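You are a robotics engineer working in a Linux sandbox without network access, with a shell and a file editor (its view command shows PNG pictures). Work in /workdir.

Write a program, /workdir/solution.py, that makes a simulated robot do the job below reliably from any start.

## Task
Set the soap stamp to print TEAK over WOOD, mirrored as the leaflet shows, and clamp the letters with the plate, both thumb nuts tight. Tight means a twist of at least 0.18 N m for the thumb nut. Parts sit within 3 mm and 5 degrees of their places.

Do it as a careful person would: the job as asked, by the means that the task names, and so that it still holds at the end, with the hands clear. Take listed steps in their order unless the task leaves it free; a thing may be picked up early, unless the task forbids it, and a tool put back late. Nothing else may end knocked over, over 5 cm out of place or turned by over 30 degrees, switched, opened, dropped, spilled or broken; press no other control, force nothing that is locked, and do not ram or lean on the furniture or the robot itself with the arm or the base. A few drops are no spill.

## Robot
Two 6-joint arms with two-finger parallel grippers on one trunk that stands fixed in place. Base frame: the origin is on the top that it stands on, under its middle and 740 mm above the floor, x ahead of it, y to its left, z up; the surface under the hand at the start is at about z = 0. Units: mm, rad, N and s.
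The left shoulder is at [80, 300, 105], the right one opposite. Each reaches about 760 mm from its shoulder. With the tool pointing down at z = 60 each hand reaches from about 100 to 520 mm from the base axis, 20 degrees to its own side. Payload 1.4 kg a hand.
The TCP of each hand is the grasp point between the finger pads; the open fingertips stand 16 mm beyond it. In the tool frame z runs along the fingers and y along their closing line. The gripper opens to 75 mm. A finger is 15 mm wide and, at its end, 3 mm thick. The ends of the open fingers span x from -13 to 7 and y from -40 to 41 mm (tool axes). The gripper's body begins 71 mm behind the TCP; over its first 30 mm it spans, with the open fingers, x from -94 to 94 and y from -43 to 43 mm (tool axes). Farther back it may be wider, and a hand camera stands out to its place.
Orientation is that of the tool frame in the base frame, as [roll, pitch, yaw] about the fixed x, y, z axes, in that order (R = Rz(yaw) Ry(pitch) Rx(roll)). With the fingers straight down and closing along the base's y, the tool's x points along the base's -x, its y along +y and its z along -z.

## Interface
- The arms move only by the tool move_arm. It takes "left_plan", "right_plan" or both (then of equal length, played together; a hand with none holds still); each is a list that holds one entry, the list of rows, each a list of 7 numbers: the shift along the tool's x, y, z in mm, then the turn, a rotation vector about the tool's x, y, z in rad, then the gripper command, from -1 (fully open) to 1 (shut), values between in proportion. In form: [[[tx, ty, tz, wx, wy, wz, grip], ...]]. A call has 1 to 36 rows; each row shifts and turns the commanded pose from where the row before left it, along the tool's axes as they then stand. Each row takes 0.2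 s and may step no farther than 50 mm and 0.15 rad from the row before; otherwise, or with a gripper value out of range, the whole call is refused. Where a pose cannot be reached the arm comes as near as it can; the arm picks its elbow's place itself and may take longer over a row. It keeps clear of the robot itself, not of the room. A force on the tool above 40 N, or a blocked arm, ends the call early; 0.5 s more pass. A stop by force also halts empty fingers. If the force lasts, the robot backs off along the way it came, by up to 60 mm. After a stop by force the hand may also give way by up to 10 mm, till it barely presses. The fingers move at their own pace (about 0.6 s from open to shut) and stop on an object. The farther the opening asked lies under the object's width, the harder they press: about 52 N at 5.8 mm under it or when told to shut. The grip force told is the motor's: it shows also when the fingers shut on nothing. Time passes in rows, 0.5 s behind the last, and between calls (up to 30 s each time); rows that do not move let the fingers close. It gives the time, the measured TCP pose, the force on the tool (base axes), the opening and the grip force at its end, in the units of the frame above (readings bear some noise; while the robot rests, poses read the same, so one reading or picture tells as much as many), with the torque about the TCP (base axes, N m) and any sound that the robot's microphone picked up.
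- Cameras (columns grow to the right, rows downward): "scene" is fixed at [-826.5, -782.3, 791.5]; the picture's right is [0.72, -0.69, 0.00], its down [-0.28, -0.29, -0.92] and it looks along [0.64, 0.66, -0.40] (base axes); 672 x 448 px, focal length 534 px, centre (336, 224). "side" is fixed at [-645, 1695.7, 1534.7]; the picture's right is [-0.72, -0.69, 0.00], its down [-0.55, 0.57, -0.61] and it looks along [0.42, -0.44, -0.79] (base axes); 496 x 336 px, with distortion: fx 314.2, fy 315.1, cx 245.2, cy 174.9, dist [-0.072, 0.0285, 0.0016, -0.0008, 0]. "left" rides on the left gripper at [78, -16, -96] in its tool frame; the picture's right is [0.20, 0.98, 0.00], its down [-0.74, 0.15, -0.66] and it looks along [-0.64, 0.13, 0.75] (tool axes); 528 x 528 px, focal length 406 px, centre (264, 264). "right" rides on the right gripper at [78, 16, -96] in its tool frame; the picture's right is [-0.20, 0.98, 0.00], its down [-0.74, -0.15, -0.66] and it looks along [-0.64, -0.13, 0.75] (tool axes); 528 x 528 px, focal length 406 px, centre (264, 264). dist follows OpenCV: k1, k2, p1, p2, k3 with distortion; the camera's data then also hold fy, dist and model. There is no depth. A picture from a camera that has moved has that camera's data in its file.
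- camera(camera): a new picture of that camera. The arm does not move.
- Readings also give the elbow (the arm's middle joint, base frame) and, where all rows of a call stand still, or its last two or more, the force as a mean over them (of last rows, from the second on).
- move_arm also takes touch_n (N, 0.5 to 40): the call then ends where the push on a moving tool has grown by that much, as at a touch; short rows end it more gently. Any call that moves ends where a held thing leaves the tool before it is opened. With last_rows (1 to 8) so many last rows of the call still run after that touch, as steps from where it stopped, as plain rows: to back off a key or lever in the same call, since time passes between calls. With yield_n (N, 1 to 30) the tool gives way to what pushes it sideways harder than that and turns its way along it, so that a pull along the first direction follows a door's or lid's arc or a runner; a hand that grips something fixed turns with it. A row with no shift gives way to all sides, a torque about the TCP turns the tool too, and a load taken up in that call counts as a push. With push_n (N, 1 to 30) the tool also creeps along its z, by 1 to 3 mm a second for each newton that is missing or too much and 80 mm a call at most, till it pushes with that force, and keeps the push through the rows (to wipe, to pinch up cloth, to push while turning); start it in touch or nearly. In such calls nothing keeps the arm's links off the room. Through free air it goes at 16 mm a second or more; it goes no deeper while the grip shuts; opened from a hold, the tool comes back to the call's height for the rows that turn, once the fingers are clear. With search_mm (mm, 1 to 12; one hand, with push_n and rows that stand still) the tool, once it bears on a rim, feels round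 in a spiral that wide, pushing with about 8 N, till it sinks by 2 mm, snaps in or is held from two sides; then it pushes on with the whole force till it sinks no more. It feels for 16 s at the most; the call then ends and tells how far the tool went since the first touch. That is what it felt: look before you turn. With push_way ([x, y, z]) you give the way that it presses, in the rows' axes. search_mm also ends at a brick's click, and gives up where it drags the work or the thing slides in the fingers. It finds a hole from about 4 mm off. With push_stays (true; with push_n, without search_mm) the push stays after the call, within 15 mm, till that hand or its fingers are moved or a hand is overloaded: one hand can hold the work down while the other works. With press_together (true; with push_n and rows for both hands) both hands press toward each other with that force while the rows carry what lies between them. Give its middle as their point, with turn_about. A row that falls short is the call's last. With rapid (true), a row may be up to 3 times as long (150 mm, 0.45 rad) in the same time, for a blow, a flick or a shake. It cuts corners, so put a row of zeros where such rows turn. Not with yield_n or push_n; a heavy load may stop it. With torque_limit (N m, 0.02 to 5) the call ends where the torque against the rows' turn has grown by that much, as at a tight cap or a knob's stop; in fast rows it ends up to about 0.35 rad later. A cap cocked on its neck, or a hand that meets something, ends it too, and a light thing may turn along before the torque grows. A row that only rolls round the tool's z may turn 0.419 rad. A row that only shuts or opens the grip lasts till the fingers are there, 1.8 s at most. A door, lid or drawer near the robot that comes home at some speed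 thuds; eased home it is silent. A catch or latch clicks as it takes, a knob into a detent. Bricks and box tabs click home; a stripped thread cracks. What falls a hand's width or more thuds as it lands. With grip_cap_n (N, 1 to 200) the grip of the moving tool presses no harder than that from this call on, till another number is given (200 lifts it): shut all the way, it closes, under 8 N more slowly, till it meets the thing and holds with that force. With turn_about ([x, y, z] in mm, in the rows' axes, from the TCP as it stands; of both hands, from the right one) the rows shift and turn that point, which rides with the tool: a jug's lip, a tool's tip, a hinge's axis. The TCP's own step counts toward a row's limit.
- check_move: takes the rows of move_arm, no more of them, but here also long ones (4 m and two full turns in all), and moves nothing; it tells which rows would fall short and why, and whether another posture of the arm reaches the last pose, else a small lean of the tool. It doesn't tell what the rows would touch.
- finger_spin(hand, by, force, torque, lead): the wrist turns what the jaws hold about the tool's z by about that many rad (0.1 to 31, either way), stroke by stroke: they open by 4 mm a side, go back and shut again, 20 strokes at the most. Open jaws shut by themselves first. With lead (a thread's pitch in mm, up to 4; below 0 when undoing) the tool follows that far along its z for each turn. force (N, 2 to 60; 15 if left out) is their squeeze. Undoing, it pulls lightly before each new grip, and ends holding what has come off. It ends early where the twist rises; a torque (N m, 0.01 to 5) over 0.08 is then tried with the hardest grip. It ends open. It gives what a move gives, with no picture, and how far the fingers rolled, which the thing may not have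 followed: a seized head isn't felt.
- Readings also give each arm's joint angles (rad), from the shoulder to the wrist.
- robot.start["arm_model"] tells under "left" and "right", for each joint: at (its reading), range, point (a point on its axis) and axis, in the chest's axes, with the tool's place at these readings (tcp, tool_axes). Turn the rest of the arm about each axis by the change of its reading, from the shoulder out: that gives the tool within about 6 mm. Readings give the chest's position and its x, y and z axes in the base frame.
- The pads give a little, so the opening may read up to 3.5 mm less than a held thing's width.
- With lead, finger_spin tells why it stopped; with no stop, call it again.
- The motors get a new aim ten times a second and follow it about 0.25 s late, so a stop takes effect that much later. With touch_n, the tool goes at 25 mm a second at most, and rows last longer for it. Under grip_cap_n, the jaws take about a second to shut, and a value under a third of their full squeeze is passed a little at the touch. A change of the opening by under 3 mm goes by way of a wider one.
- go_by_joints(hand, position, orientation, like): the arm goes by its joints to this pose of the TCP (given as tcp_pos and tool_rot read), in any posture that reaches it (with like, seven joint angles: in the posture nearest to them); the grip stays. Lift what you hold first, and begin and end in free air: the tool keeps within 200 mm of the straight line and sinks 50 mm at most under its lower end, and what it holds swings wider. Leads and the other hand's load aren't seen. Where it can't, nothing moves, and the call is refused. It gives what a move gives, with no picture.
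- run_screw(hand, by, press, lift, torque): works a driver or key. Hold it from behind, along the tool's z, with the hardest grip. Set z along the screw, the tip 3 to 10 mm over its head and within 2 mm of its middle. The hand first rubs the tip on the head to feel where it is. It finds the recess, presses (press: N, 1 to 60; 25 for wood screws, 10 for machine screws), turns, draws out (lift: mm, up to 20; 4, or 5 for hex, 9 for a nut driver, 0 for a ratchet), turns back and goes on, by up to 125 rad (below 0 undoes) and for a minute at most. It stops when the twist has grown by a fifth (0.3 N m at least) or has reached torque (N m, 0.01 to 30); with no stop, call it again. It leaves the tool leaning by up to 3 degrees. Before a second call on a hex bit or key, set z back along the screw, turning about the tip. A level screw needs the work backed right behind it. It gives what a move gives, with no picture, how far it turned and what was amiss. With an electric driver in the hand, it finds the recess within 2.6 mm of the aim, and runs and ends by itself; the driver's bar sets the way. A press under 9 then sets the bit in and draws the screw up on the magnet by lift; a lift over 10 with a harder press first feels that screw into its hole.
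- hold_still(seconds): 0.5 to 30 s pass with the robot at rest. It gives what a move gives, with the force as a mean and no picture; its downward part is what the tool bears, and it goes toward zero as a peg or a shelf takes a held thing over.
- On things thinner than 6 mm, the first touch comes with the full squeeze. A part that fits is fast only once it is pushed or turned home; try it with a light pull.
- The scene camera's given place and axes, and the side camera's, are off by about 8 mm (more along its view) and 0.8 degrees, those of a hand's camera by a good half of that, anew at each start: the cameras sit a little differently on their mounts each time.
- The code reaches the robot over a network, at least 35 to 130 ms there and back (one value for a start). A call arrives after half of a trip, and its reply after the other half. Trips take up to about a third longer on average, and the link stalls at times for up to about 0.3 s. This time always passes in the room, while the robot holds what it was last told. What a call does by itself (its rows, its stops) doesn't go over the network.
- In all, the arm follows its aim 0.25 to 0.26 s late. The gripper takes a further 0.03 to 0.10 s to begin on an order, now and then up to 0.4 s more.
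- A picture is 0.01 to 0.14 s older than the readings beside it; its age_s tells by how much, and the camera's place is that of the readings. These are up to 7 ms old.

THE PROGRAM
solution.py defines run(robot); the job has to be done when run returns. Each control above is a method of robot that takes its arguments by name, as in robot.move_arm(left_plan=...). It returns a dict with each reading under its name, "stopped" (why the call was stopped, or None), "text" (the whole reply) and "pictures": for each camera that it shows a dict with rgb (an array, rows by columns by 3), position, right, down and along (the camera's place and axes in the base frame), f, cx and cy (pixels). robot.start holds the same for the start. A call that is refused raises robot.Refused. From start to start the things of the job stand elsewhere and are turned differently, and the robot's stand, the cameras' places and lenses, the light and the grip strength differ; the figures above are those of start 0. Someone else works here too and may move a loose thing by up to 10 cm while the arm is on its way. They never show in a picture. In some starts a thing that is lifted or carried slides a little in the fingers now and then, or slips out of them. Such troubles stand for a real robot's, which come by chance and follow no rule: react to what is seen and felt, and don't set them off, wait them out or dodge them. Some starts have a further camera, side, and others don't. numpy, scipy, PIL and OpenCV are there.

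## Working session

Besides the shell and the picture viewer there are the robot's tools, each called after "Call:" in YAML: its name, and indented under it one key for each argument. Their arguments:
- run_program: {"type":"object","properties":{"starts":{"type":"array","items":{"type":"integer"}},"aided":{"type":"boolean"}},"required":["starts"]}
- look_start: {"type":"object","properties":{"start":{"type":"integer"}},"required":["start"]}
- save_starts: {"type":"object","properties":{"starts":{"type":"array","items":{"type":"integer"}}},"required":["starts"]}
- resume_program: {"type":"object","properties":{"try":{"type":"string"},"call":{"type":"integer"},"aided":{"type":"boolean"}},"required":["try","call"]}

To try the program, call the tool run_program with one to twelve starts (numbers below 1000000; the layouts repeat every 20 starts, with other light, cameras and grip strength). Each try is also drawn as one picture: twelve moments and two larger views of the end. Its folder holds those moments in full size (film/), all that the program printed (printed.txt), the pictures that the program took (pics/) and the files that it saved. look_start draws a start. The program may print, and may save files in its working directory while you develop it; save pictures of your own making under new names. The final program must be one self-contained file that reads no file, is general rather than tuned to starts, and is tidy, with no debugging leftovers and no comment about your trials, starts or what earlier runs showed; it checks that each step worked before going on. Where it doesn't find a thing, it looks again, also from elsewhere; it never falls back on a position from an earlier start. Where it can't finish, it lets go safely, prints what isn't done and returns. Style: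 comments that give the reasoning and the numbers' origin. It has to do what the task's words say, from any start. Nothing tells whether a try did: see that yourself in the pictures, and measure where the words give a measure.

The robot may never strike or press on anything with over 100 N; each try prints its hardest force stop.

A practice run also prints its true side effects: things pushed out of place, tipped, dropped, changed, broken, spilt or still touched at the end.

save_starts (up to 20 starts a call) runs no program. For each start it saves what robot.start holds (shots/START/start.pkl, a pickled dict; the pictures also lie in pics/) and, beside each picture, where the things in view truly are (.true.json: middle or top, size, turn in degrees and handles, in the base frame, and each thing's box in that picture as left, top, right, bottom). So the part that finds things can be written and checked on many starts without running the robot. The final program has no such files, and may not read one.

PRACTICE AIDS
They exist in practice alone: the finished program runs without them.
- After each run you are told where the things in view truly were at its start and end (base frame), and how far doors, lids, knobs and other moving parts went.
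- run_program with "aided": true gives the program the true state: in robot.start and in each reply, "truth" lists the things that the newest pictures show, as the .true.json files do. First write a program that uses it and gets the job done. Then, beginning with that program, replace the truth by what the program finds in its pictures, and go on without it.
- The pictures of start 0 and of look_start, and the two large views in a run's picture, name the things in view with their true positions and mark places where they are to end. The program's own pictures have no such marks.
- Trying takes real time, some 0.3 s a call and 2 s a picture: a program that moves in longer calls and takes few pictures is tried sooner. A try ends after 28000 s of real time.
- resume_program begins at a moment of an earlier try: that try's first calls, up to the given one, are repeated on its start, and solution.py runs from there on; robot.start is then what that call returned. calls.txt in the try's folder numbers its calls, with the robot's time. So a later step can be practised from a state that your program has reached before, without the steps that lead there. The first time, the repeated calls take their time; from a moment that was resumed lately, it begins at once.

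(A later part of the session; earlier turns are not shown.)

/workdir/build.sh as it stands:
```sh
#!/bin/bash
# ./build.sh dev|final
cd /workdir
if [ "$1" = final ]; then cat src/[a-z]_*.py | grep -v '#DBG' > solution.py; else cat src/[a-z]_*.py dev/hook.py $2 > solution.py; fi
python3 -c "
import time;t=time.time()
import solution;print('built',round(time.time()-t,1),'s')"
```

```bash
cd /workdir && diff /tmp/src_020/h_plan.py src/h_plan.py | head -150
```

```text
5,6c5,10
< STRAIGHT = 18.0                         # mm that the hand comes straight along its fingers
< STEEP = np.cos(66 * DEG)                # in a flatter grip than this, no part can be stood up
---
> STRAIGHT = 18.0         # mm that the hand comes straight along its fingers
> 
> # How the hand comes to a grip: turned off it by a skew, how wide open, and with what room to spare.
> Approach = collections.namedtuple("Approach", "skew opening room")
> # How a thing is to be taken; direct tells whether that grip can bring it to its goal.
> Plan = collections.namedtuple("Plan", "arm grip approach direct")
14c18,19
<         self.corners, self.width, self.opening = shape.corners, width, width + 13
---
>         self.shape, self.width, self.opening = shape, width, width + 13
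>         self.points = hand_points(self.opening)
22,27c27,33
<         # Where there is no room otherwise, the fingers come less wide, or askew: a light part turns
<         # into line as they close.
<         tips = (0, -15, 15, -25, 25)
<         skews = sorted(itertools.product(tips, tips, (0, -22, 22)), key=norm)[1:]
<         self.approaches = [(pose(), self.opening), (pose(), width + 7)]
<         self.approaches += [(turn_about(places[0][1] * Z, np.array(skew) * DEG), width + 16) for skew in skews]
---
>         self.standing = np.array([self.can_stand(grip) for grip in self.poses])
>         # Where there is no room otherwise, the fingers come less wide, or askew, as a small part turns
>         # into line when they close; at the last, their tips may brush the ground.
>         skews = sorted(itertools.product((0, -15, 15, -25, 25), [0], (0, -22, 22)), key=norm)[1:] if width < 40 else []
>         self.approaches = [Approach(pose(), self.opening, 1.2), Approach(pose(), width + 7, 1.2)]
>         self.approaches += [Approach(turn_about(PAD, np.array(skew) * DEG), width + 16, 1.2) for skew in skews]
>         self.approaches += [Approach(pose(), width + 8, room) for room in (-1, -2.5)]
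29,30c35,36
<     def leaning(self, grip):
<         """The tool's pose, over a spot, that sets the part upright on it.
---
>     def over_spot(self, grip, up=Z):
>         """The tool's pose, over a spot, that lets the part come to rest with this side up.
33c39
<         on an edge of its sole, leaning by up to 0.7 of the angle at which it would topple.
---
>         on an edge, leaning by up to 0.7 of the angle at which it would topple the other way.
35,39c41,49
<         axis = unit(np.cross(grip[:3, 2], -Z))
<         sole = self.corners[self.corners[:, 2] < 1]
<         toppling = np.arctan2((sole @ np.cross(axis, Z)).max(), self.corners[:, 2].max() / 2)
<         lean = turn(axis * np.clip(np.arccos(np.clip(-grip[2, 2], -1, 1)) - 38 * DEG, 0, 0.7 * toppling))
<         return pose(-(self.corners @ lean[2]).min() * Z, lean) @ grip
---
>         shape, rest = self.shape, self.shape.resting(up)
>         axis = unit(np.cross((rest @ grip)[:3, 2], -Z))
>         sole = np.split(shape.solids[0], 2)[0] - shape.middle
>         toppling = np.arctan2((sole @ np.cross(axis, Z)).max(), -sole[0, 2]) if up[2] > 0.9 else 24 * DEG
>         lean = np.clip(np.arccos(np.clip(-grip[:3, 2] @ up, -1, 1)) - 38 * DEG, 0, 0.7 * toppling)
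>         return shape.grounded(pose(rotation=turn(axis * lean)) @ rest) @ grip
> 
>     def can_stand(self, grip):
>         return grip[2, 2] < 0.2 and clearance(placed(self.over_spot(grip), self.points)) > 1.2
46c56,57
<          NUT: Grips(NUT, NUT_WIDTH, range(15, 360, 30), (0, 8, 16, 28, 40, 52), [(1.5, 12)]),
---
>          NUT: Grips(NUT, NUT_WIDTH, range(15, 360, 30), (0, 8, 16, 28, 40, 52, 66, 78, 90, 110, 140, 150),
>                     [(1.5, 12), (0, 6)]),
49,51d59
< # How a thing is to be taken; direct tells whether that grip can bring it to its goal.
< Plan = collections.namedtuple("Plan", "arm grip skew opening direct")
< 
108d115
<         self.points = hand_points(self.grips.opening)
111,112c118,120
<     def pick_costs(self, arm, frame, opening):
<         tools, points = frame @ self.grips.poses, hand_points(opening)
---
>     def pick_costs(self, arm, approach):
>         frame = self.bench.settled(self.thing)
>         tools, points = frame @ self.grips.poses @ approach.skew, hand_points(approach.opening)
115c123
<             costs[i] += crowding(self.room, points, tools[i], [drawn_back])
---
>             costs[i] += crowding(self.room, points, tools[i], [drawn_back], approach.room)
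123,124c131,132
<         for skew, opening in self.grips.approaches:
<             picks = {arm: self.pick_costs(arm, self.thing.frame @ skew, opening) for arm in self.arms}
---
>         for approach in self.grips.approaches:
>             picks = {arm: self.pick_costs(arm, approach) for arm in self.arms}
131c139
<                     return Plan(*hold[:2], skew, opening, False)
---
>                     return Plan(*hold[:2], approach, False)
133c141
<                 return Plan(arm, self.grips.poses[totals.argmin()], skew, opening, True)
---
>                 return Plan(arm, self.grips.poses[totals.argmin()], approach, True)
151,152c159,160
<         best = np.inf, None, None
<         if not holds:
---
>         best, grips, spots = (np.inf, None, None), self.grips, self.bench.free_spots(self.thing)
>         if not (holds and len(spots)):
154d161
<         spots = self.bench.free_spots(self.thing)
159,168c166,178
<         endings = [(self.grips.leaning(hold[1]), hold, np.minimum(costs, 3 * self.CHANGE + remote), costs, next_tools)
<                    for hold in holds if hold[1][2, 2] < -STEEP]
<         if not self.thing.upright:
<             # It may also be laid down again as it lay, turned so that a slanting grip can stand it up.
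<             lying = pose(rotation=self.thing.shape.levelled(self.thing.frame)[:3, :3])
<             lying[2, 3] = -(self.grips.corners @ lying[2, :3]).min()
<             slanting = [0 if grip[2, 2] < -STEEP and clearance(placed(lying @ grip, self.points)) > 2.5 else np.inf
<                         for grip in self.grips.poses] + self.grips.dislike
<             costs, next_tools = self.onward(spots @ lying, [hold for arm in self.arms for hold in self.holds(arm, slanting, 4)])
<             endings += [(lying @ hold[1], hold, costs + 5 * self.CHANGE + remote, costs, next_tools) for hold in holds]
---
>         endings = [(grips.over_spot(hold[1]), hold, np.minimum(costs, 3 * self.CHANGE + remote), costs, next_tools)
>                    for hold in holds if grips.can_stand(hold[1])]
>         if not (self.thing.upright and endings):
>             # It may also be laid on its side, turned so that a slanting grip can stand it up.
>             sides = [up for up in grips.shape.ups if abs(up[2]) < 0.3]
>             nearest = [np.argmin(np.array(sides) @ grip[:3, 2]) for _, grip, _ in holds] if sides else []
>             for i in set(nearest):
>                 lying = grips.shape.resting(sides[i])
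>                 slanting = [0 if stands and clearance(placed(lying @ grip, grips.points)) > 2.5 else np.inf
>                             for grip, stands in zip(grips.poses, grips.standing)] + grips.dislike
>                 costs, next_tools = self.onward(spots @ lying, [hold for arm in self.arms for hold in self.holds(arm, slanting, 4)])
>                 endings += [(grips.over_spot(hold[1], sides[i]), hold, costs + 5 * self.CHANGE + remote, costs, next_tools)
>                             for hold, side in zip(holds, nearest) if side == i]
178c188
<             total = totals.flat[flat] + crowding(self.room, self.points, spots[i] @ over_spot, ways)
---
>             total = totals.flat[flat] + crowding(self.room, grips.points, spots[i] @ over_spot, ways)
180c190
<                 total += crowding(self.room, self.points, next_tools[i], [drawn_back])
---
>                 total += crowding(self.room, grips.points, next_tools[i], [drawn_back])
```

```bash
cd /workdir && sed -i 's/itertools.product((0, -15, 15, -25, 25), \[0\], (0, -22, 22))/itertools.product((0, -15, 15, -25, 25, -34, 34), [0], (0, -22, 22))/' src/h_plan.py && for s in 1 2 3 4 5 6; do python3 dev/p1.py $s 8,1; done; cat dev/x_drop.py
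```

```text
8 T:l E:ll A:rl K:r W:l*r O:r O:r D:r P:r n:l n~:rr 6s
1 T:rl E:l A:l K:l W:l O:r*l O:l D:rl P:l n:l n:r 4s
8 T:l E:l A:rl K:r W:l*r O:r O:r D:r P:r n:l n~:rr 6s
1 T:rl E:l A:l K:l W:l O:r*l O:l D:rl P:l n:l n:r 4s
8 T:l E:ll A:rl K:r W:l*r O:r O:r D:r P:r n:l n~:rr 5s
1 T:rl E:l A:l K:l W:l O:r*l O:l D:rl P:l n:l n:r 4s
8 T:l E:ll A:rl K:r W:l*r O:r O:r D:r P:r n:l n~:rr 6s
1 T:rl E:l A:l K:l W:l O:r*l O:l D:rl P:l n:l n:r 4s
8 T:l E:ll A:rl K:r W:l*r O:r O:r D:r P:r n:l n~:rr 6s
1 T:rl E:l A:l K:l W:l O:r*l O:l D:rl P:l n:l n:r 4s
8 T:l E:l A:rl K:r W:l*r O:r O:r D:r P:r n:l n~:rr 6s
1 T:rl E:l A:l K:l W:l O:r*l O:l D:rl P:l n:l n:r 4s

# ---- dev only: lets parts fall in mid-carry to exercise the recovery ----
SKIP_LETTERS=True;DROPS={'red':3,'steel':1,'brass':0}
_rng=np.random.default_rng(int(time.time()*1000+os.getpid())%2**31)
_go=Worker.go
def _go2(s,arm,tool):
    c=arm.held and arm.held.shape.colour
    if c and DROPS[c]>0 and not arm.dropped:
        way=arm.route(tool)
        if way:
            DROPS[c]-=1;n=max(2,int(len(way)*_rng.uniform(.15,.95)))
            arm.send(arm.rows_through([forward(arm.side,j) for j in way[:n]],30))
            if c=='red' and DROPS[c]<2:
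                for k in range(60):
                    t=shifted(arm.tool,(150-arm.tool[2,3])*Z)@pose(rotation=turn(_rng.choice([-1,1])*_rng.uniform(50,110-k)*DEG*Y))
                    js=np.linspace(arm.joints_for(shifted(arm.tool,(150-arm.tool[2,3])*Z)),arm.joints_for(t),15);room=s.bench.obstacles()
                    if arm.margin(t)>.05 and all(room(placed(arm.tool_at(j),arm.outline()))>10 for j in js):
                        arm.send(arm.rows_through([forward(arm.side,j) for j in js],30));break
            P('FORCED DROP',c,arm.tool[:3,3].round(),arm.tool[:3,2].round(2))
            o=float(np.clip(1-(arm.width+10)/37.5,-1,1))
            arm.send([[0]*6+[o]]);arm.send([[0]*6+[1.]])
            raise Setback('forced drop')
    return _go(s,arm,tool)
Worker.go=_go2
if SKIP_LETTERS:
    def _steps(self):
        yield "plate", self.set_plate, self.plate_goal()
        for side in (-1, 1):
            yield "thumb nut", self.set_nut, self.nut_goal(side), side
    Job.steps=_steps
    NUT_TURNS+=2*np.pi
```

```bash
cd /workdir && ./build.sh dev && cat dev/hook.py | head -120
```

```text
built 0.7 s
# ---- development hook (never in the final program) ----
import pickle,time,sys,traceback,os
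np.set_printoptions(precision=2,suppress=True,linewidth=200)
_L=dict(calls=0,pics=0,t=0,truth={},n=0,t0=time.time());_out=None;MAXPICS=330
def P(*a):
    print('[c%d p%d t%.0f]'%(_L['calls'],_L['pics'],_L['t']),*[round(x,2) if isinstance(x,float) else x for x in a],file=_out,flush=True)
class Spy:
    def __init__(s,r): s.r=r;s.start=r.start;s.Refused=r.Refused;s.see(r.start)
    def see(s,o):
        _L['t']=o.get('time',_L['t'])
        _L['now']=o.get('truth') or []
        if o.get('truth'):
            names={t['name'] for t in o['truth']}
            for t in o['truth']:
                k=[k for k,v in _L['truth'].items() if v['name']==t['name'] and (t['name'] not in('thumb nut','letter o block') or norm(np.subtract(v['centre'],t['centre']))<20)]
                _L['truth'][k[0] if k else len(_L['truth'])]=t
    def __getattr__(s,n):
        def f(**k):
            if _L['pics']>MAXPICS: raise SystemExit('budget')
            o=getattr(s.r,n)(**k);_L['calls']+=1;_L['pics']+=len(o.get('pictures') or {});s.see(o)
            extra=[l for l in o['text'].split('\n') if not l.startswith(('time:','left_','right_','chest')) and l.strip() and 'joints allow' not in l]
            extra=[l for l in extra if 'changed by as much' not in l];st=o.get('stopped');st=None if st and 'changed by as much' in st else st
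            if n!='camera' and (st or extra): P(n,'stop:',st,'|',' / '.join(extra)[:420])
            return o
        return f
def _gauge():
    h=[t for t in _L['truth'].values() if t['name']=='type holder']
    if not h or 'bench' not in _L: return np.eye(4)
    return lying_flat(*h[0]['centre'][:2],HOLDER_TOP,h[0]['yaw']*DEG)@inverse(_L['bench'].holder)
def _near(thing):
    key='block' if thing.shape is BLOCK else 'nut' if thing.shape is NUT else 'plate'
    c=[t for t in _L['truth'].values() if key in t['name']]
    if not c: return ''
    m=apply(_gauge(),thing.middle)
    t=min(c,key=lambda t:norm(m-t['centre']));return f"| true {t['name'][6:9]} d={np.round(m-t['centre'],1)} yaw {t['yaw']} tilt {t['tilt']}"
_SH={'brass':BLOCK,'red':NUT,'steel':PLATE}
def _save(j,tag):
    def th(t): return {**t.__dict__,'shape':t.shape.colour}
    S=dict(arms=[{**{k:v for k,v in a.__dict__.items() if k not in('robot','bench')},'open_shot':a.open_shot.__dict__,'held':a.held and th(a.held)} for a in j.arms],
           bench={**j.bench.__dict__,'things':[th(t) for t in j.bench.things]},truth=_L['truth'])
    pickle.dump(S,open(f'state_{tag}.pkl','wb'));P('STATE',tag,'at call',_L['calls'])
def _load(robot,path):
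    S=pickle.load(open(path,'rb'));j=Job(robot)
    def th(d):
        t=Thing(_SH[d['shape']],d['frame']);t.__dict__.update({**d,'shape':t.shape});return t
    j.bench.__dict__.update({**S['bench'],'things':[th(d) for d in S['bench']['things']]});j.bench.set_holder(j.bench.holder)
    for a,d in zip(j.arms,S['arms']):
        s=Shot.__new__(Shot);s.__dict__.update(d['open_shot']);a.__dict__.update({**d,'open_shot':s,'held':d['held'] and th(d['held'])})
    _L['bench']=j.bench;_L['truth']=S['truth'];return j
def _th(t): return f"{t.shape.colour} {t.letter} {t.lead:.2f} w{t.worth*1e3:.1f} {t.middle.round()} yaw {yaw_of(t.frame)/DEG:.0f} tilt {np.arccos(np.clip(t.frame[2,2],-1,1))/DEG:.0f} {_near(t)}"
def _draw(tag,shot,shape,frame,text):
    k=2;im=cv2.resize(np.clip(shot.rgb[:,:,::-1],0,255).astype('u1'),None,fx=k,fy=k,interpolation=cv2.INTER_CUBIC)
    m=match_edges(shot,shape,frame,shot.blank()==0,2,True)
    if m is not None:
        u=shot.project(frame,m[0]);res=((m[1]-u)*m[2]).sum(1)
        for p,e in zip(u,res): cv2.circle(im,tuple(np.round(((p+.5)*k-.5)*16).astype(int)),18,(0,255,0) if abs(e)<.9 else (0,0,255),-1,cv2.LINE_AA,4)
    im=im[::-1,::-1].copy();cv2.putText(im,f"p{_L['pics']} {tag} {text}",(4,30),0,1,(0,255,255),2)
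    _L['n']+=1;cv2.imwrite(f"o{_L['pics']:03d}_{tag}.jpg",im,[cv2.IMWRITE_JPEG_QUALITY,80])
def dbg(what,*a):
    if what=='note': P(*a)
    elif what=='fit':
        tag,shot,shape,fit=a[:4];d=difference(a[4],fit.frame) if len(a)>4 else np.zeros(6)
        P('  fit',tag,'%.2f'%fit.share,fit.matched,d[:3],d[3:]/DEG);_draw(tag,shot,shape,fit.frame,'%.2f'%fit.share)
    elif what=='calib':
        j,m=a
        if len(j.holder_views)%10==0: P('calib rms %.2f'%np.sqrt((m**2).mean()),j.bench.holder[:2,3],yaw_of(j.bench.holder)/DEG,*[np.r_[x.errors[:6]/DEG,x.errors[12:15],x.errors[15:]/DEG].round(1) for x in j.arms]);_L['bench']=j.bench
    elif what=='state': _save(*a)
    elif what=='survey':
        for t in a[0].bench.things: P(' ',_th(t))
    elif what=='plan':
        t,p=a;P('PLAN',_th(t))
        if p: T=t.frame@p[1]@p.approach.skew;P('    ',p[0].side,'direct' if p.direct else 'relay',p.approach.opening,p.approach.room,(turn_vector(p.approach.skew)/DEG).round(),'grip',p[1][:3,3].round(1),'z',p[1][:3,2].round(2),'joints',(p[0].joints_for(T)/DEG).round(),'cpu %.0f'%time.process_time())
    elif what=='take': P('  take',a[0].letter,'%.2f w%.1f'%(a[0].lead,a[0].worth*1e3),a[1][:3],a[1][3:]/DEG,_near(a[0]))
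    elif what=='lag':
        arm,lag,r=a;_LAG.append((_L['calls'],arm.side,arm.aim.copy(),lag,bool(r['stopped']),arm.held is not None,arm.force.copy()))
        if norm(lag[:3])>6: P('  LAG',arm.side,arm.aim[:3,:3]@lag[:3],lag[3:]/DEG,arm.force)
    elif what=='grip': P('  grip w',a[0].width,'miss',a[1][:3],a[1][3:]/DEG,'f',a[0].force)
    elif what=='down': P('  down at',a[1][:3,3].round(),'dz',a[0].tool[2,3]-a[1][2,3],'f',a[0].force)
_run=run;_LAG=[];_META=[]
_shoot=Arm.shoot
def _sh(s):
    o=_shoot(s);_META.append(dict(call=_L['calls'],pic=_L['pics'],side=s.side,opening=o.opening,camera=o.camera,hand=s.hand,white=s.white,holder=s.bench.holder,grip=s.grip if s.held else None,held=s.held and s.held.shape.colour,
        things=[(t.shape.colour,t.frame,t.letter,t.in_place) for t in s.bench.things],truth=list(_L['truth'].values()),now=_L['now']));return o
Arm.shoot=_sh
def run(robot):
    global _out
    _out=open('log.txt','w')
    try: _run(Spy(robot))
    except BaseException: P(traceback.format_exc());print(traceback.format_exc().strip().split(chr(10))[-1][:150])
    pickle.dump((_LAG,_META),open('meta.pkl','wb'))
    P('END real %.0f cpu %.0f'%(time.time()-_L['t0'],time.process_time()))
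```

Call:
run_program:
  starts: [80,81,82,83,88,89,90,91,94,95,96,98]
  aided: true

```text
start 80: the program ran to its end; ended at 1319 s after 593 calls; force stops 0; side effects: none; picture: runs/022_start80/film.png
truly, at the start (base frame, mm): letter t block middle [346.0, -278.0, 26.0], turned 33.0 degrees; letter e block middle [165.0, 0.0, 9.0], turned -94.0 degrees; letter a block middle [421.0, -383.0, 26.0], turned -78.0 degrees; letter k block middle [336.0, -57.0, 26.0], turned -48.0 degrees; letter w block middle [264.0, 120.0, 26.0], turned 81.0 degrees; letter o block middle [235.0, -161.0, 26.0], turned 84.0 degrees; letter o block middle [452.0, 311.0, 26.0], turned 144.0 degrees; letter d block middle [307.0, -222.0, 26.0], turned 122.0 degrees; keeper plate middle [282.0, -30.0, 22.0], turned -90.0 degrees; thumb nut middle [345.0, 149.0, 17.0], turned -12.0 degrees; thumb nut middle [291.0, -264.0, 17.0], turned -5.0 degrees; letter n block middle [452.0, -305.0, 26.0], turned -90.0 degrees; letter i block middle [387.0, 245.0, 26.0], turned 90.0 degrees; letter l block middle [452.0, 190.0, 26.0], turned -90.0 degrees; type holder middle [397.0, -30.0, 24.0], turned -90.0 degrees; stamp board middle [367.0, -30.0, 10.0], turned -90.0 degrees
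truly, at the end (base frame, mm): letter t block middle [415.0, -58.0, 34.0], turned -90.0 degrees; letter e block middle [415.0, -40.0, 34.0], turned -90.0 degrees; letter a block middle [415.0, -22.0, 34.0], turned -90.0 degrees; letter k block middle [415.0, -5.0, 34.0], turned -90.0 degrees; letter w block middle [381.0, -58.0, 34.0], turned -90.0 degrees; letter o block middle [381.0, -41.0, 34.0], turned 90.0 degrees; letter o block middle [381.0, -23.0, 34.0], turned 90.0 degrees; letter d block middle [381.0, -5.0, 34.0], turned -90.0 degrees; keeper plate middle [398.0, -31.0, 27.0], turned -90.0 degrees; thumb nut middle [398.0, 43.0, 38.0], turned -61.0 degrees; thumb nut middle [398.0, -105.0, 38.0], turned 28.0 degrees; letter i block middle [387.0, 245.0, 26.0], turned 90.0 degrees; letter n block middle [452.0, -306.0, 26.0], turned -90.0 degrees; letter l block middle [452.0, 189.0, 26.0], turned -90.0 degrees; slat middle [147.0, -815.0, 9.0], turned -92.0 degrees; stamp board middle [367.0, -30.0, 10.0], turned -90.0 degrees

start 81: the program ran to its end; ended at 1246 s after 594 calls; force stops 0; side effects: none; picture: runs/022_start81/film.png
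truly, at the start (base frame, mm): letter t block middle [356.0, -193.0, 26.0], turned 103.0 degrees; letter e block middle [295.0, 322.0, 26.0], turned -4.0 degrees; letter a block middle [263.0, -164.0, 26.0], turned -3.0 degrees; letter k block middle [465.0, 237.0, 26.0], turned 164.0 degrees; letter w block middle [258.0, 265.0, 26.0], turned -19.0 degrees; letter o block middle [611.0, -193.0, 17.0], turned 101.0 degrees; letter o block middle [247.0, 190.0, 26.0], turned -82.0 degrees; letter d block middle [511.0, -143.0, 26.0], turned 102.0 degrees; keeper plate middle [282.0, 70.0, 22.0], turned -90.0 degrees; thumb nut middle [344.0, 302.0, 17.0], turned -29.0 degrees; thumb nut middle [426.0, -294.0, 17.0], turned 138.0 degrees; letter i block middle [387.0, 345.0, 26.0], turned 90.0 degrees; letter l block middle [452.0, 290.0, 26.0], turned -90.0 degrees; letter n block middle [452.0, -205.0, 26.0], turned -90.0 degrees; type holder middle [397.0, 70.0, 24.0], turned -90.0 degrees; stamp board middle [367.0, 70.0, 10.0], turned -90.0 degrees
truly, at the end (base frame, mm): letter t block middle [414.0, 43.0, 34.0], turned -90.0 degrees; letter e block middle [414.0, 61.0, 34.0], turned -90.0 degrees; letter a block middle [415.0, 79.0, 34.0], turned -90.0 degrees; letter k block middle [415.0, 97.0, 34.0], turned -90.0 degrees; letter w block middle [380.0, 43.0, 34.0], turned -90.0 degrees; letter o block middle [381.0, 79.0, 34.0], turned 90.0 degrees; letter o block middle [380.0, 61.0, 34.0], turned -90.0 degrees; letter d block middle [381.0, 97.0, 34.0], turned -90.0 degrees; keeper plate middle [397.0, 69.0, 27.0], turned -90.0 degrees; thumb nut middle [398.0, 144.0, 38.0], turned 145.0 degrees; thumb nut middle [397.0, -4.0, 38.0], turned -63.0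 degrees; letter i block middle [387.0, 345.0, 26.0], turned 90.0 degrees; letter l block middle [452.0, 290.0, 26.0], turned -90.0 degrees; slat middle [147.0, -715.0, 9.0], turned -92.0 degrees; letter n block middle [452.0, -205.0, 26.0], turned -90.0 degrees; stamp board middle [367.0, 70.0, 10.0], turned -90.0 degrees

start 82: the program ran to its end; ended at 1239 s after 587 calls; force stops 0; side effects: none; picture: runs/022_start82/film.png
truly, at the start (base frame, mm): letter t block middle [461.0, -146.0, 26.0], turned 44.0 degrees; letter e block middle [558.0, 252.0, 8.0], turned -179.0 degrees; letter a block middle [410.0, -375.0, 26.0], turned -125.0 degrees; letter k block middle [498.0, 174.0, 26.0], turned 134.0 degrees; letter w block middle [494.0, 114.0, 26.0], turned 174.0 degrees; letter o block middle [280.0, -339.0, 26.0], turned 86.0 degrees; letter o block middle [202.0, -52.0, 17.0], turned -130.0 degrees; letter d block middle [185.0, -133.0, 17.0], turned 130.0 degrees; keeper plate middle [282.0, -80.0, 22.0], turned -90.0 degrees; thumb nut middle [457.0, 292.0, 17.0], turned 3.0 degrees; thumb nut middle [322.0, -388.0, 17.0], turned 45.0 degrees; letter n block middle [452.0, -355.0, 26.0], turned -90.0 degrees; letter i block middle [387.0, 195.0, 26.0], turned 90.0 degrees; letter l block middle [452.0, 140.0, 26.0], turned -90.0 degrees; type holder middle [397.0, -80.0, 24.0], turned -90.0 degrees; stamp board middle [367.0, -80.0, 10.0], turned -90.0 degrees
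truly, at the end (base frame, mm): letter t block middle [414.0, -106.0, 34.0], turned -90.0 degrees; letter e block middle [414.0, -89.0, 34.0], turned -90.0 degrees; letter a block middle [414.0, -71.0, 34.0], turned -90.0 degrees; letter k block middle [414.0, -53.0, 34.0], turned -90.0 degrees; letter w block middle [380.0, -107.0, 34.0], turned -90.0 degrees; letter o block middle [380.0, -71.0, 34.0], turned 89.0 degrees; letter o block middle [380.0, -89.0, 34.0], turned -90.0 degrees; letter d block middle [380.0, -53.0, 34.0], turned -90.0 degrees; keeper plate middle [397.0, -80.0, 27.0], turned -90.0 degrees; thumb nut middle [397.0, -154.0, 38.0], turned -153.0 degrees; thumb nut middle [398.0, -6.0, 38.0], turned -92.0 degrees; letter i block middle [387.0, 195.0, 26.0], turned 90.0 degrees; letter l block middle [452.0, 140.0, 26.0], turned -90.0 degrees; stamp board middle [367.0, -80.0, 10.0], turned -90.0 degrees; type holder middle [397.0, -80.0, 24.0], turned -90.0 degrees; short divider middle [212.0, -380.0, -270.0], turned -90.0 degrees

start 83: the program ran to its end; ended at 1652 s after 861 calls; force stops 0; side effects: none; picture: runs/022_start83/film.png
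truly, at the start (base frame, mm): letter t block middle [347.0, -255.0, 26.0], turned 160.0 degrees; letter e block middle [205.0, 91.0, 17.0], turned -33.0 degrees; letter a block middle [502.0, 5.0, 26.0], turned -171.0 degrees; letter k block middle [343.0, 227.0, 26.0], turned -103.0 degrees; letter w block middle [462.0, 327.0, 26.0], turned -147.0 degrees; letter o block middle [181.0, 47.0, 9.0], turned -100.0 degrees; letter d block middle [291.0, -313.0, 26.0], turned -126.0 degrees; keeper plate middle [282.0, -30.0, 22.0], turned -90.0 degrees; thumb nut middle [205.0, -155.0, 10.0], turned 39.0 degrees; thumb nut middle [149.0, -99.0, 8.0], turned -89.0 degrees; letter n block middle [452.0, -305.0, 26.0], turned -90.0 degrees; letter i block middle [387.0, 245.0, 26.0], turned 90.0 degrees; letter l block middle [452.0, 190.0, 26.0], turned -90.0 degrees; type holder middle [397.0, -30.0, 24.0], turned -90.0 degrees; stamp board middle [367.0, -30.0, 10.0], turned -90.0 degrees; leaflet middle [632.0, -30.0, 133.0], turned -90.0 degrees
truly, at the end (base frame, mm): letter t block middle [413.0, -58.0, 34.0], turned -90.0 degrees; letter e block middle [413.0, -40.0, 34.0], turned -90.0 degrees; letter a block middle [413.0, -22.0, 34.0], turned -90.0 degrees; letter k block middle [413.0, -4.0, 34.0], turned -90.0 degrees; letter w block middle [378.0, -58.0, 34.0], turned -90.0 degrees; letter o block middle [379.0, -40.0, 34.0], turned -90.0 degrees; letter d block middle [379.0, -4.0, 34.0], turned -90.0 degrees; keeper plate middle [395.0, -31.0, 27.0], turned -90.0 degrees; thumb nut middle [396.0, 43.0, 38.0], turned 133.0 degrees; thumb nut middle [396.0, -105.0, 38.0], turned -3.0 degrees; letter i block middle [387.0, 245.0, 26.0], turned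 90.0 degrees; letter n block middle [452.0, -305.0, 26.0], turned -90.0 degrees; letter l block middle [452.0, 190.0, 26.0], turned -90.0 degrees; stamp board middle [367.0, -30.0, 10.0], turned -90.0 degrees

start 88: the program ran to its end; ended at 1000 s after 440 calls; force stops 0; side effects: none; picture: runs/022_start88/film.png
truly, at the start (base frame, mm): letter t block middle [171.0, -108.0, 17.0], turned 163.0 degrees; letter e block middle [485.0, 149.0, 26.0], turned -131.0 degrees; letter a block middle [338.0, -277.0, 26.0], turned 50.0 degrees; letter k block middle [459.0, -34.0, 26.0], turned -125.0 degrees; letter w block middle [654.0, 206.0, 17.0], turned 108.0 degrees; letter o block middle [338.0, -345.0, 26.0], turned 124.0 degrees; letter o block middle [265.0, 100.0, 26.0], turned 167.0 degrees; keeper plate middle [282.0, -30.0, 22.0], turned -90.0 degrees; thumb nut middle [435.0, 284.0, 17.0], turned 142.0 degrees; thumb nut middle [206.0, -169.0, 11.0], turned 112.0 degrees; letter n block middle [452.0, -305.0, 26.0], turned -90.0 degrees; letter i block middle [387.0, 245.0, 26.0], turned 90.0 degrees; letter l block middle [452.0, 190.0, 26.0], turned -90.0 degrees; type holder middle [397.0, -30.0, 24.0], turned -90.0 degrees; stamp board middle [367.0, -30.0, 10.0], turned -90.0 degrees; leaflet middle [632.0, -30.0, 133.0], turned -90.0 degrees
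truly, at the end (base frame, mm): letter t block middle [413.0, -57.0, 34.0], turned -91.0 degrees; letter e block middle [414.0, -39.0, 34.0], turned -91.0 degrees; letter a block middle [414.0, -21.0, 34.0], turned -91.0 degrees; letter k block middle [414.0, -3.0, 34.0], turned -91.0 degrees; letter o block middle [380.0, -21.0, 34.0], turned -91.0 degrees; letter o block middle [380.0, -39.0, 34.0], turned 89.0 degrees; letter d block middle [380.0, -3.0, 34.0], turned -91.0 degrees; keeper plate middle [396.0, -30.0, 27.0], turned -91.0 degrees; thumb nut middle [398.0, 44.0, 38.0], turned 58.0 degrees; thumb nut middle [396.0, -104.0, 38.0], turned -34.0 degrees; letter i block middle [387.0, 245.0, 26.0], turned 90.0 degrees; letter n block middle [452.0, -305.0, 26.0], turned -90.0 degrees; letter l block middle [452.0, 190.0, 26.0], turned -90.0 degrees; slat middle [147.0, -815.0, 9.0], turned -92.0 degrees; stamp board middle [367.0, -30.0, 10.0], turned -90.0 degrees

start 89: the program ran to its end; ended at 1893 s after 761 calls; force stops 0; side effects: none; picture: runs/022_start89/film.png
truly, at the start (base frame, mm): letter t block middle [170.0, -246.0, 26.0], turned 60.0 degrees; letter e block middle [101.0, -53.0, 17.0], turned 120.0 degrees; letter a block middle [173.0, -121.0, 26.0], turned 17.0 degrees; letter k block middle [174.0, 148.0, 26.0], turned 103.0 degrees; letter w block middle [298.0, 203.0, 26.0], turned -178.0 degrees; letter o block middle [532.0, 221.0, 17.0], turned 154.0 degrees; letter d block middle [418.0, -45.0, 26.0], turned 57.0 degrees; keeper plate middle [232.0, -30.0, 22.0], turned -90.0 degrees; thumb nut middle [407.0, 112.0, 17.0], turned -115.0 degrees; thumb nut middle [256.0, -329.0, 17.0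], turned 63.0 degrees; letter n block middle [402.0, -305.0, 26.0], turned -90.0 degrees; letter i block middle [337.0, 245.0, 26.0], turned 90.0 degrees; letter l block middle [402.0, 190.0, 26.0], turned -90.0 degrees; type holder middle [347.0, -30.0, 24.0], turned -90.0 degrees; stamp board middle [317.0, -30.0, 10.0], turned -90.0 degrees; leaflet middle [582.0, -30.0, 133.0], turned -90.0 degrees
truly, at the end (base frame, mm): letter t block middle [364.0, -57.0, 34.0], turned -91.0 degrees; letter e block middle [364.0, -39.0, 34.0], turned -91.0 degrees; letter a block middle [364.0, -21.0, 34.0], turned -91.0 degrees; letter k block middle [364.0, -3.0, 34.0], turned -91.0 degrees; letter w block middle [330.0, -57.0, 34.0], turned -91.0 degrees; letter o block middle [330.0, -39.0, 34.0], turned -91.0 degrees; letter o block middle [330.0, -21.0, 34.0], turned 89.0 degrees; letter d block middle [330.0, -3.0, 34.0], turned -91.0 degrees; keeper plate middle [347.0, -29.0, 27.0], turned -90.0 degrees; thumb nut middle [348.0, 44.0, 38.0], turned -91.0 degrees; thumb nut middle [346.0, -104.0, 38.0], turned -124.0 degrees; letter i block middle [337.0, 245.0, 26.0], turned 90.0 degrees; letter l block middle [402.0, 190.0, 26.0], turned -90.0 degrees; stamp board middle [317.0, -30.0, 10.0], turned -90.0 degrees; type holder middle [347.0, -30.0, 24.0], turned -91.0 degrees

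start 90: the program ran to its end; ended at 1496 s after 720 calls; force stops 0; side effects: none; picture: runs/022_start90/film.png
truly, at the start (base frame, mm): letter t block middle [364.0, -248.0, 26.0], turned 38.0 degrees; letter e block middle [249.0, -175.0, 17.0], turned 15.0 degrees; letter a block middle [450.0, -266.0, 26.0], turned -59.0 degrees; letter k block middle [190.0, 63.0, 26.0], turned -107.0 degrees; letter w block middle [202.0, 124.0, 26.0], turned -106.0 degrees; letter o block middle [555.0, -310.0, 26.0], turned -96.0 degrees; letter o block middle [405.0, 219.0, 17.0], turned -89.0 degrees; letter d block middle [476.0, 13.0, 26.0], turned 80.0 degrees; keeper plate middle [362.0, -175.0, 22.0], turned -45.0 degrees; thumb nut middle [222.0, -55.0, 17.0], turned 159.0 degrees; thumb nut middle [405.0, -308.0, 17.0], turned -33.0 degrees; stamp board middle [422.0, -115.0, 10.0], turned -45.0 degrees; letter l block middle [327.0, 100.0, 26.0], turned -45.0 degrees; type holder middle [443.0, -94.0, 24.0], turned -45.0 degrees; letter i block middle [242.0, 93.0, 26.0], turned 135.0 degrees; letter n block middle [677.0, -250.0, 26.0], turned -45.0 degrees
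truly, at the end (base frame, mm): letter t block middle [474.0, -101.0, 34.0], turned -46.0 degrees; letter e block middle [461.0, -88.0, 34.0], turned -45.0 degrees; letter a block middle [449.0, -75.0, 34.0], turned -45.0 degrees; letter k block middle [436.0, -62.0, 34.0], turned -46.0 degrees; letter w block middle [450.0, -124.0, 34.0], turned -45.0 degrees; letter o block middle [437.0, -112.0, 34.0], turned 135.0 degrees; letter o block middle [425.0, -99.0, 34.0], turned 134.0 degrees; letter d block middle [412.0, -86.0, 34.0], turned -46.0 degrees; keeper plate middle [443.0, -93.0, 27.0], turned 135.0 degrees; thumb nut middle [391.0, -41.0, 38.0], turned 72.0 degrees; thumb nut middle [495.0, -146.0, 38.0], turned 43.0 degrees; letter i block middle [242.0, 94.0, 26.0], turned 135.0 degrees; door lever middle [114.0, 766.0, 281.0], turned to -0.0 degrees (shut 0.0, open 40.0); letter l block middle [327.0, 101.0, 26.0], turned -45.0 degrees; stamp board middle [422.0, -115.0, 10.0], turned -45.0 degrees; type holder middle [443.0, -93.0, 24.0], turned -45.0 degrees
truly, parts that move: door lever turns from 0 (shut) to 40 (open) degrees: -0 at the start, -0 to -0 on the way, -0 at the end

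start 91: the program ran to its end; ended at 1266 s after 591 calls; force stops 0; side effects: none; picture: runs/022_start91/film.png
truly, at the start (base frame, mm): letter t block middle [395.0, -146.0, 26.0], turned 157.0 degrees; letter e block middle [310.0, -50.0, 26.0], turned 63.0 degrees; letter a block middle [369.0, -298.0, 26.0], turned 135.0 degrees; letter k block middle [506.0, 0.0, 26.0], turned -94.0 degrees; letter w block middle [322.0, 314.0, 26.0], turned -139.0 degrees; letter o block middle [436.0, -152.0, 26.0], turned 135.0 degrees; letter o block middle [633.0, 323.0, 17.0], turned -61.0 degrees; letter d block middle [307.0, -145.0, 26.0], turned -99.0 degrees; keeper plate middle [282.0, 70.0, 22.0], turned -90.0 degrees; thumb nut middle [457.0, 361.0, 17.0], turned -161.0 degrees; thumb nut middle [319.0, 198.0, 17.0], turned 160.0 degrees; letter i block middle [387.0, 345.0, 26.0], turned 90.0 degrees; letter l block middle [452.0, 290.0, 26.0], turned -90.0 degrees; letter n block middle [452.0, -205.0, 26.0], turned -90.0 degrees; type holder middle [397.0, 70.0, 24.0], turned -90.0 degrees; stamp board middle [367.0, 70.0, 10.0], turned -90.0 degrees
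truly, at the end (base frame, mm): letter t block middle [415.0, 42.0, 34.0], turned -91.0 degrees; letter e block middle [414.0, 60.0, 34.0], turned -91.0 degrees; letter a block middle [415.0, 78.0, 34.0], turned -91.0 degrees; letter k block middle [415.0, 96.0, 34.0], turned -90.0 degrees; letter w block middle [380.0, 42.0, 34.0], turned -90.0 degrees; letter o block middle [381.0, 60.0, 34.0], turned -91.0 degrees; letter o block middle [380.0, 78.0, 34.0], turned -91.0 degrees; letter d block middle [381.0, 96.0, 34.0], turned -91.0 degrees; keeper plate middle [397.0, 69.0, 27.0], turned -91.0 degrees; thumb nut middle [397.0, -5.0, 38.0], turned 144.0 degrees; thumb nut middle [398.0, 143.0, 38.0], turned 59.0 degrees; letter i block middle [387.0, 345.0, 26.0], turned 90.0 degrees; letter l block middle [452.0, 290.0, 26.0], turned -90.0 degrees; slat middle [147.0, -715.0, 9.0], turned -92.0 degrees; letter n block middle [452.0, -205.0, 26.0], turned -90.0 degrees; stamp board middle [367.0, 70.0, 10.0], turned -90.0 degrees

start 94: the program ran to its end; ended at 1963 s after 928 calls; force stops 0; side effects: none; picture: runs/022_start94/film.png
truly, at the start (base frame, mm): letter t block middle [139.0, -132.0, 17.0], turned 24.0 degrees; letter e block middle [442.0, -218.0, 26.0], turned 33.0 degrees; letter a block middle [482.0, -238.0, 26.0], turned -142.0 degrees; letter k block middle [471.0, 197.0, 26.0], turned -155.0 degrees; letter w block middle [362.0, 228.0, 26.0], turned 101.0 degrees; letter o block middle [180.0, -161.0, 9.0], turned 63.0 degrees; letter o block middle [516.0, 175.0, 26.0], turned 12.0 degrees; letter d block middle [319.0, -211.0, 26.0], turned 54.0 degrees; keeper plate middle [282.0, -80.0, 22.0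], turned -90.0 degrees; thumb nut middle [335.0, 137.0, 17.0], turned 171.0 degrees; thumb nut middle [480.0, -397.0, 17.0], turned -26.0 degrees; letter n block middle [452.0, -355.0, 26.0], turned -90.0 degrees; letter i block middle [387.0, 195.0, 26.0], turned 90.0 degrees; letter l block middle [452.0, 140.0, 26.0], turned -90.0 degrees; type holder middle [397.0, -80.0, 24.0], turned -90.0 degrees; stamp board middle [367.0, -80.0, 10.0], turned -90.0 degrees
truly, at the end (base frame, mm): letter t block middle [413.0, -106.0, 34.0], turned -90.0 degrees; letter e block middle [414.0, -88.0, 34.0], turned -90.0 degrees; letter w block middle [380.0, -106.0, 34.0], turned -90.0 degrees; letter o block middle [380.0, -88.0, 34.0], turned -90.0 degrees; letter d block middle [380.0, -52.0, 34.0], turned -90.0 degrees; keeper plate middle [397.0, -78.0, 27.0], turned -90.0 degrees; thumb nut middle [397.0, -5.0, 38.0], turned -59.0 degrees; thumb nut middle [396.0, -153.0, 38.0], turned 147.0 degrees; letter n block middle [452.0, -354.0, 26.0], turned -90.0 degrees; letter i block middle [387.0, 196.0, 26.0], turned 90.0 degrees; letter l block middle [452.0, 141.0, 26.0], turned -90.0 degrees; stamp board middle [367.0, -79.0, 10.0], turned -90.0 degrees; type holder middle [397.0, -79.0, 24.0], turned -90.0 degrees

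start 95: the program ran to its end; ended at 1113 s after 510 calls; force stops 0; side effects: none; picture: runs/022_start95/film.png
truly, at the start (base frame, mm): letter t block middle [491.0, -86.0, 26.0], turned -127.0 degrees; letter e block middle [359.0, 282.0, 26.0], turned -137.0 degrees; letter a block middle [289.0, -221.0, 26.0], turned 119.0 degrees; letter k block middle [529.0, 307.0, 17.0], turned -24.0 degrees; letter w block middle [459.0, 65.0, 26.0], turned 103.0 degrees; letter o block middle [502.0, -325.0, 26.0], turned -110.0 degrees; letter o block middle [274.0, 171.0, 26.0], turned -118.0 degrees; letter d block middle [378.0, -350.0, 26.0], turned 62.0 degrees; keeper plate middle [282.0, -30.0, 22.0], turned -90.0 degrees; thumb nut middle [491.0, 218.0, 17.0], turned 6.0 degrees; thumb nut middle [209.0, -18.0, 12.0], turned 24.0 degrees; letter i block middle [387.0, 245.0, 26.0], turned 90.0 degrees; letter n block middle [452.0, -305.0, 26.0], turned -90.0 degrees; letter l block middle [452.0, 190.0, 26.0], turned -90.0 degrees; type holder middle [397.0, -30.0, 24.0], turned -90.0 degrees; stamp board middle [367.0, -30.0, 10.0], turned -90.0 degrees
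truly, at the end (base frame, mm): letter t block middle [414.0, -58.0, 34.0], turned -91.0 degrees; letter e block middle [414.0, -40.0, 34.0], turned -91.0 degrees; letter a block middle [414.0, -22.0, 34.0], turned -91.0 degrees; letter k block middle [414.0, -4.0, 34.0], turned -91.0 degrees; letter w block middle [380.0, -58.0, 34.0], turned -91.0 degrees; letter o block middle [380.0, -22.0, 34.0], turned -91.0 degrees; letter o block middle [380.0, -39.0, 34.0], turned 89.0 degrees; letter d block middle [380.0, -3.0, 34.0], turned -91.0 degrees; keeper plate middle [397.0, -31.0, 27.0], turned -91.0 degrees; thumb nut middle [398.0, 43.0, 38.0], turned 138.0 degrees; thumb nut middle [396.0, -105.0, 38.0], turned -87.0 degrees; letter i block middle [387.0, 245.0, 26.0], turned 90.0 degrees; letter n block middle [452.0, -305.0, 26.0], turned -90.0 degrees; letter l block middle [452.0, 190.0, 26.0], turned -90.0 degrees; stamp board middle [367.0, -30.0, 10.0], turned -90.0 degrees; slat middle [147.0, -815.0, 9.0], turned -92.0 degrees

start 96: the program ran to its end; ended at 1265 s after 566 calls; force stops 0; side effects: none; picture: runs/022_start96/film.png
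truly, at the start (base frame, mm): letter t block middle [373.0, -291.0, 26.0], turned 61.0 degrees; letter e block middle [386.0, 150.0, 26.0], turned -131.0 degrees; letter a block middle [493.0, -167.0, 26.0], turned 92.0 degrees; letter k block middle [479.0, -20.0, 26.0], turned -58.0 degrees; letter w block middle [192.0, 62.0, 8.0], turned -24.0 degrees; letter o block middle [314.0, -217.0, 26.0], turned -112.0 degrees; letter o block middle [382.0, 237.0, 26.0], turned -128.0 degrees; letter d block middle [492.0, -380.0, 26.0], turned 158.0 degrees; keeper plate middle [282.0, -80.0, 22.0], turned -90.0 degrees; thumb nut middle [333.0, 178.0, 17.0], turned 177.0 degrees; thumb nut middle [239.0, -266.0, 17.0], turned 46.0 degrees; letter n block middle [452.0, -355.0, 26.0], turned -90.0 degrees; letter i block middle [387.0, 195.0, 26.0], turned 90.0 degrees; letter l block middle [452.0, 140.0, 26.0], turned -90.0 degrees; type holder middle [397.0, -80.0, 24.0], turned -90.0 degrees; stamp board middle [367.0, -80.0, 10.0], turned -90.0 degrees
truly, at the end (base frame, mm): letter t block middle [414.0, -106.0, 34.0], turned -91.0 degrees; letter e block middle [414.0, -88.0, 34.0], turned -91.0 degrees; letter a block middle [414.0, -70.0, 34.0], turned -91.0 degrees; letter k block middle [414.0, -53.0, 34.0], turned -91.0 degrees; letter w block middle [380.0, -106.0, 34.0], turned -91.0 degrees; letter o block middle [380.0, -70.0, 34.0], turned -91.0 degrees; letter o block middle [380.0, -88.0, 34.0], turned 89.0 degrees; letter d block middle [380.0, -52.0, 34.0], turned -92.0 degrees; keeper plate middle [398.0, -79.0, 27.0], turned -90.0 degrees; thumb nut middle [398.0, -6.0, 38.0], turned -28.0 degrees; thumb nut middle [396.0, -153.0, 38.0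], turned 176.0 degrees; letter n block middle [452.0, -355.0, 26.0], turned -90.0 degrees; letter i block middle [387.0, 195.0, 26.0], turned 90.0 degrees; stamp board middle [367.0, -80.0, 10.0], turned -90.0 degrees; letter l block middle [452.0, 140.0, 26.0], turned -90.0 degrees; type holder middle [397.0, -79.0, 24.0], turned -91.0 degrees

start 98: the program ran to its end; ended at 1010 s after 402 calls; force stops 0; side effects: none; picture: runs/022_start98/film.png
truly, at the start (base frame, mm): letter t block middle [195.0, -145.0, 8.0], turned 162.0 degrees; letter e block middle [510.0, 340.0, 26.0], turned -101.0 degrees; letter a block middle [461.0, -96.0, 26.0], turned -65.0 degrees; letter k block middle [242.0, 257.0, 26.0], turned 84.0 degrees; letter w block middle [490.0, 247.0, 26.0], turned -60.0 degrees; letter o block middle [322.0, -192.0, 26.0], turned -101.0 degrees; letter o block middle [186.0, 27.0, 17.0], turned 43.0 degrees; letter d block middle [531.0, -183.0, 17.0], turned 163.0 degrees; keeper plate middle [282.0, 70.0, 22.0], turned -90.0 degrees; thumb nut middle [221.0, -72.0, 17.0], turned 52.0 degrees; thumb nut middle [357.0, -248.0, 17.0], turned -175.0 degrees; letter i block middle [387.0, 345.0, 26.0], turned 90.0 degrees; letter l block middle [452.0, 290.0, 26.0], turned -90.0 degrees; letter n block middle [452.0, -205.0, 26.0], turned -90.0 degrees; type holder middle [397.0, 70.0, 24.0], turned -90.0 degrees; stamp board middle [367.0, 70.0, 10.0], turned -90.0 degrees
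truly, at the end (base frame, mm): letter t block middle [197.0, -157.0, 8.0], turned -168.0 degrees; letter e block middle [510.0, 340.0, 26.0], turned -101.0 degrees; letter a block middle [461.0, -96.0, 26.0], turned -65.0 degrees; letter k block middle [242.0, 257.0, 26.0], turned 84.0 degrees; letter w block middle [490.0, 247.0, 26.0], turned -60.0 degrees; letter o block middle [322.0, -192.0, 26.0], turned -101.0 degrees; letter o block middle [186.0, 27.0, 17.0], turned 43.0 degrees; letter d block middle [531.0, -183.0, 17.0], turned 163.0 degrees; keeper plate middle [282.0, 70.0, 22.0], turned -90.0 degrees; thumb nut middle [221.0, -72.0, 17.0], turned 52.0 degrees; thumb nut middle [357.0, -248.0, 17.0], turned -175.0 degrees; letter i block middle [387.0, 345.0, 26.0], turned 90.0 degrees; letter l block middle [452.0, 290.0, 26.0], turned -90.0 degrees; slat middle [147.0, -715.0, 9.0], turned -92.0 degrees; letter n block middle [452.0, -205.0, 26.0], turned -90.0 degrees; stamp board middle [367.0, 70.0, 10.0], turned -90.0 degrees
Stopped, as the fingers did not close on it. Not done: letter T, letter E, letter A, letter K, letter W, letter O, letter O, letter D, plate, thumb nut, thumb nut.
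```

```bash
cd /workdir; for r in runs/022_*; do echo "== $r $(grep -c PLAN $r/log.txt) $(tail -1 $r/log.txt)"; grep SETBACK $r/log.txt | cut -c1-120; done
```

```text
== runs/022_start80 17 [c593 p126 t1319] END real 1313 cpu 59
[c313 p87 t651] SETBACK stopped in row 19 (right hand): the held thing left the tool; the commanded pose is now the meas
[c412 p116 t814] SETBACK there is no free way
== runs/022_start81 15 [c594 p113 t1246] END real 1222 cpu 50
== runs/022_start82 16 [c587 p115 t1239] END real 1260 cpu 63
[c108 p43 t229] SETBACK stopped in row 10 (right hand): the held thing left the tool; the commanded pose is now the meas
[c295 p92 t586] SETBACK stopped in row 10 (right hand): the held thing left the tool; the commanded pose is now the meas
== runs/022_start83 16 [c861 p120 t1652] END real 1710 cpu 70
[c120 p42 t249] SETBACK stopped in row 10 (left hand): the held thing left the tool; the commanded pose is now the measu
== runs/022_start88 14 [c440 p99 t1000] END real 1018 cpu 47
== runs/022_start89 21 [c761 p168 t1894] END real 2049 cpu 107
[c207 p76 t492] SETBACK stopped in row 10 (left hand): the held thing left the tool; the commanded pose is now the measu
[c476 p133 t1112] SETBACK it does not go into its pocket
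[c568 p144 t1368] SETBACK it does not go into its pocket
== runs/022_start90 15 [c720 p112 t1496] END real 1447 cpu 64
[c171 p56 t348] SETBACK stopped in row 10 (left hand): the held thing left the tool; the commanded pose is now the measu
[c280 p87 t581] SETBACK stopped in row 22 (right hand): the held thing left the tool; the commanded pose is now the meas
== runs/022_start91 16 [c591 p114 t1266] END real 1249 cpu 57
[c160 p52 t339] SETBACK it is not where it was
[c242 p74 t510] SETBACK it is not where it was
== runs/022_start94 22 [c928 p172 t1963] END real 1972 cpu 108
[c122 p37 t283] SETBACK it has slid too far in the fingers
[c248 p69 t524] SETBACK stopped in row 10 (left hand): the held thing left the tool; the commanded pose is now the measu
[c324 p92 t692] SETBACK it lies otherwise than it seemed to
== runs/022_start95 14 [c510 p99 t1113] END real 1164 cpu 49
== runs/022_start96 12 [c566 p107 t1265] END real 1277 cpu 58
== runs/022_start98 12 [c402 p150 t1010] END real 806 cpu 124
[c66 p30 t142] SETBACK the fingers did not close on it
[c74 p32 t153] SETBACK the fingers did not close on it
[c82 p34 t164] SETBACK the fingers did not close on it
[c90 p36 t174] SETBACK the fingers did not close on it
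[c98 p38 t185] SETBACK the fingers did not close on it
[c106 p40 t196] SETBACK the fingers did not close on it
[c127 p47 t247] SETBACK the fingers did not close on it
[c198 p72 t428] SETBACK the fingers did not close on it
[c217 p77 t485] SETBACK the fingers did not close on it
[c385 p146 t986] SETBACK the fingers did not close on it
[c393 p148 t996] SETBACK the fingers did not close on it
[c401 p150 t1007] SETBACK the fingers did not close on it
```

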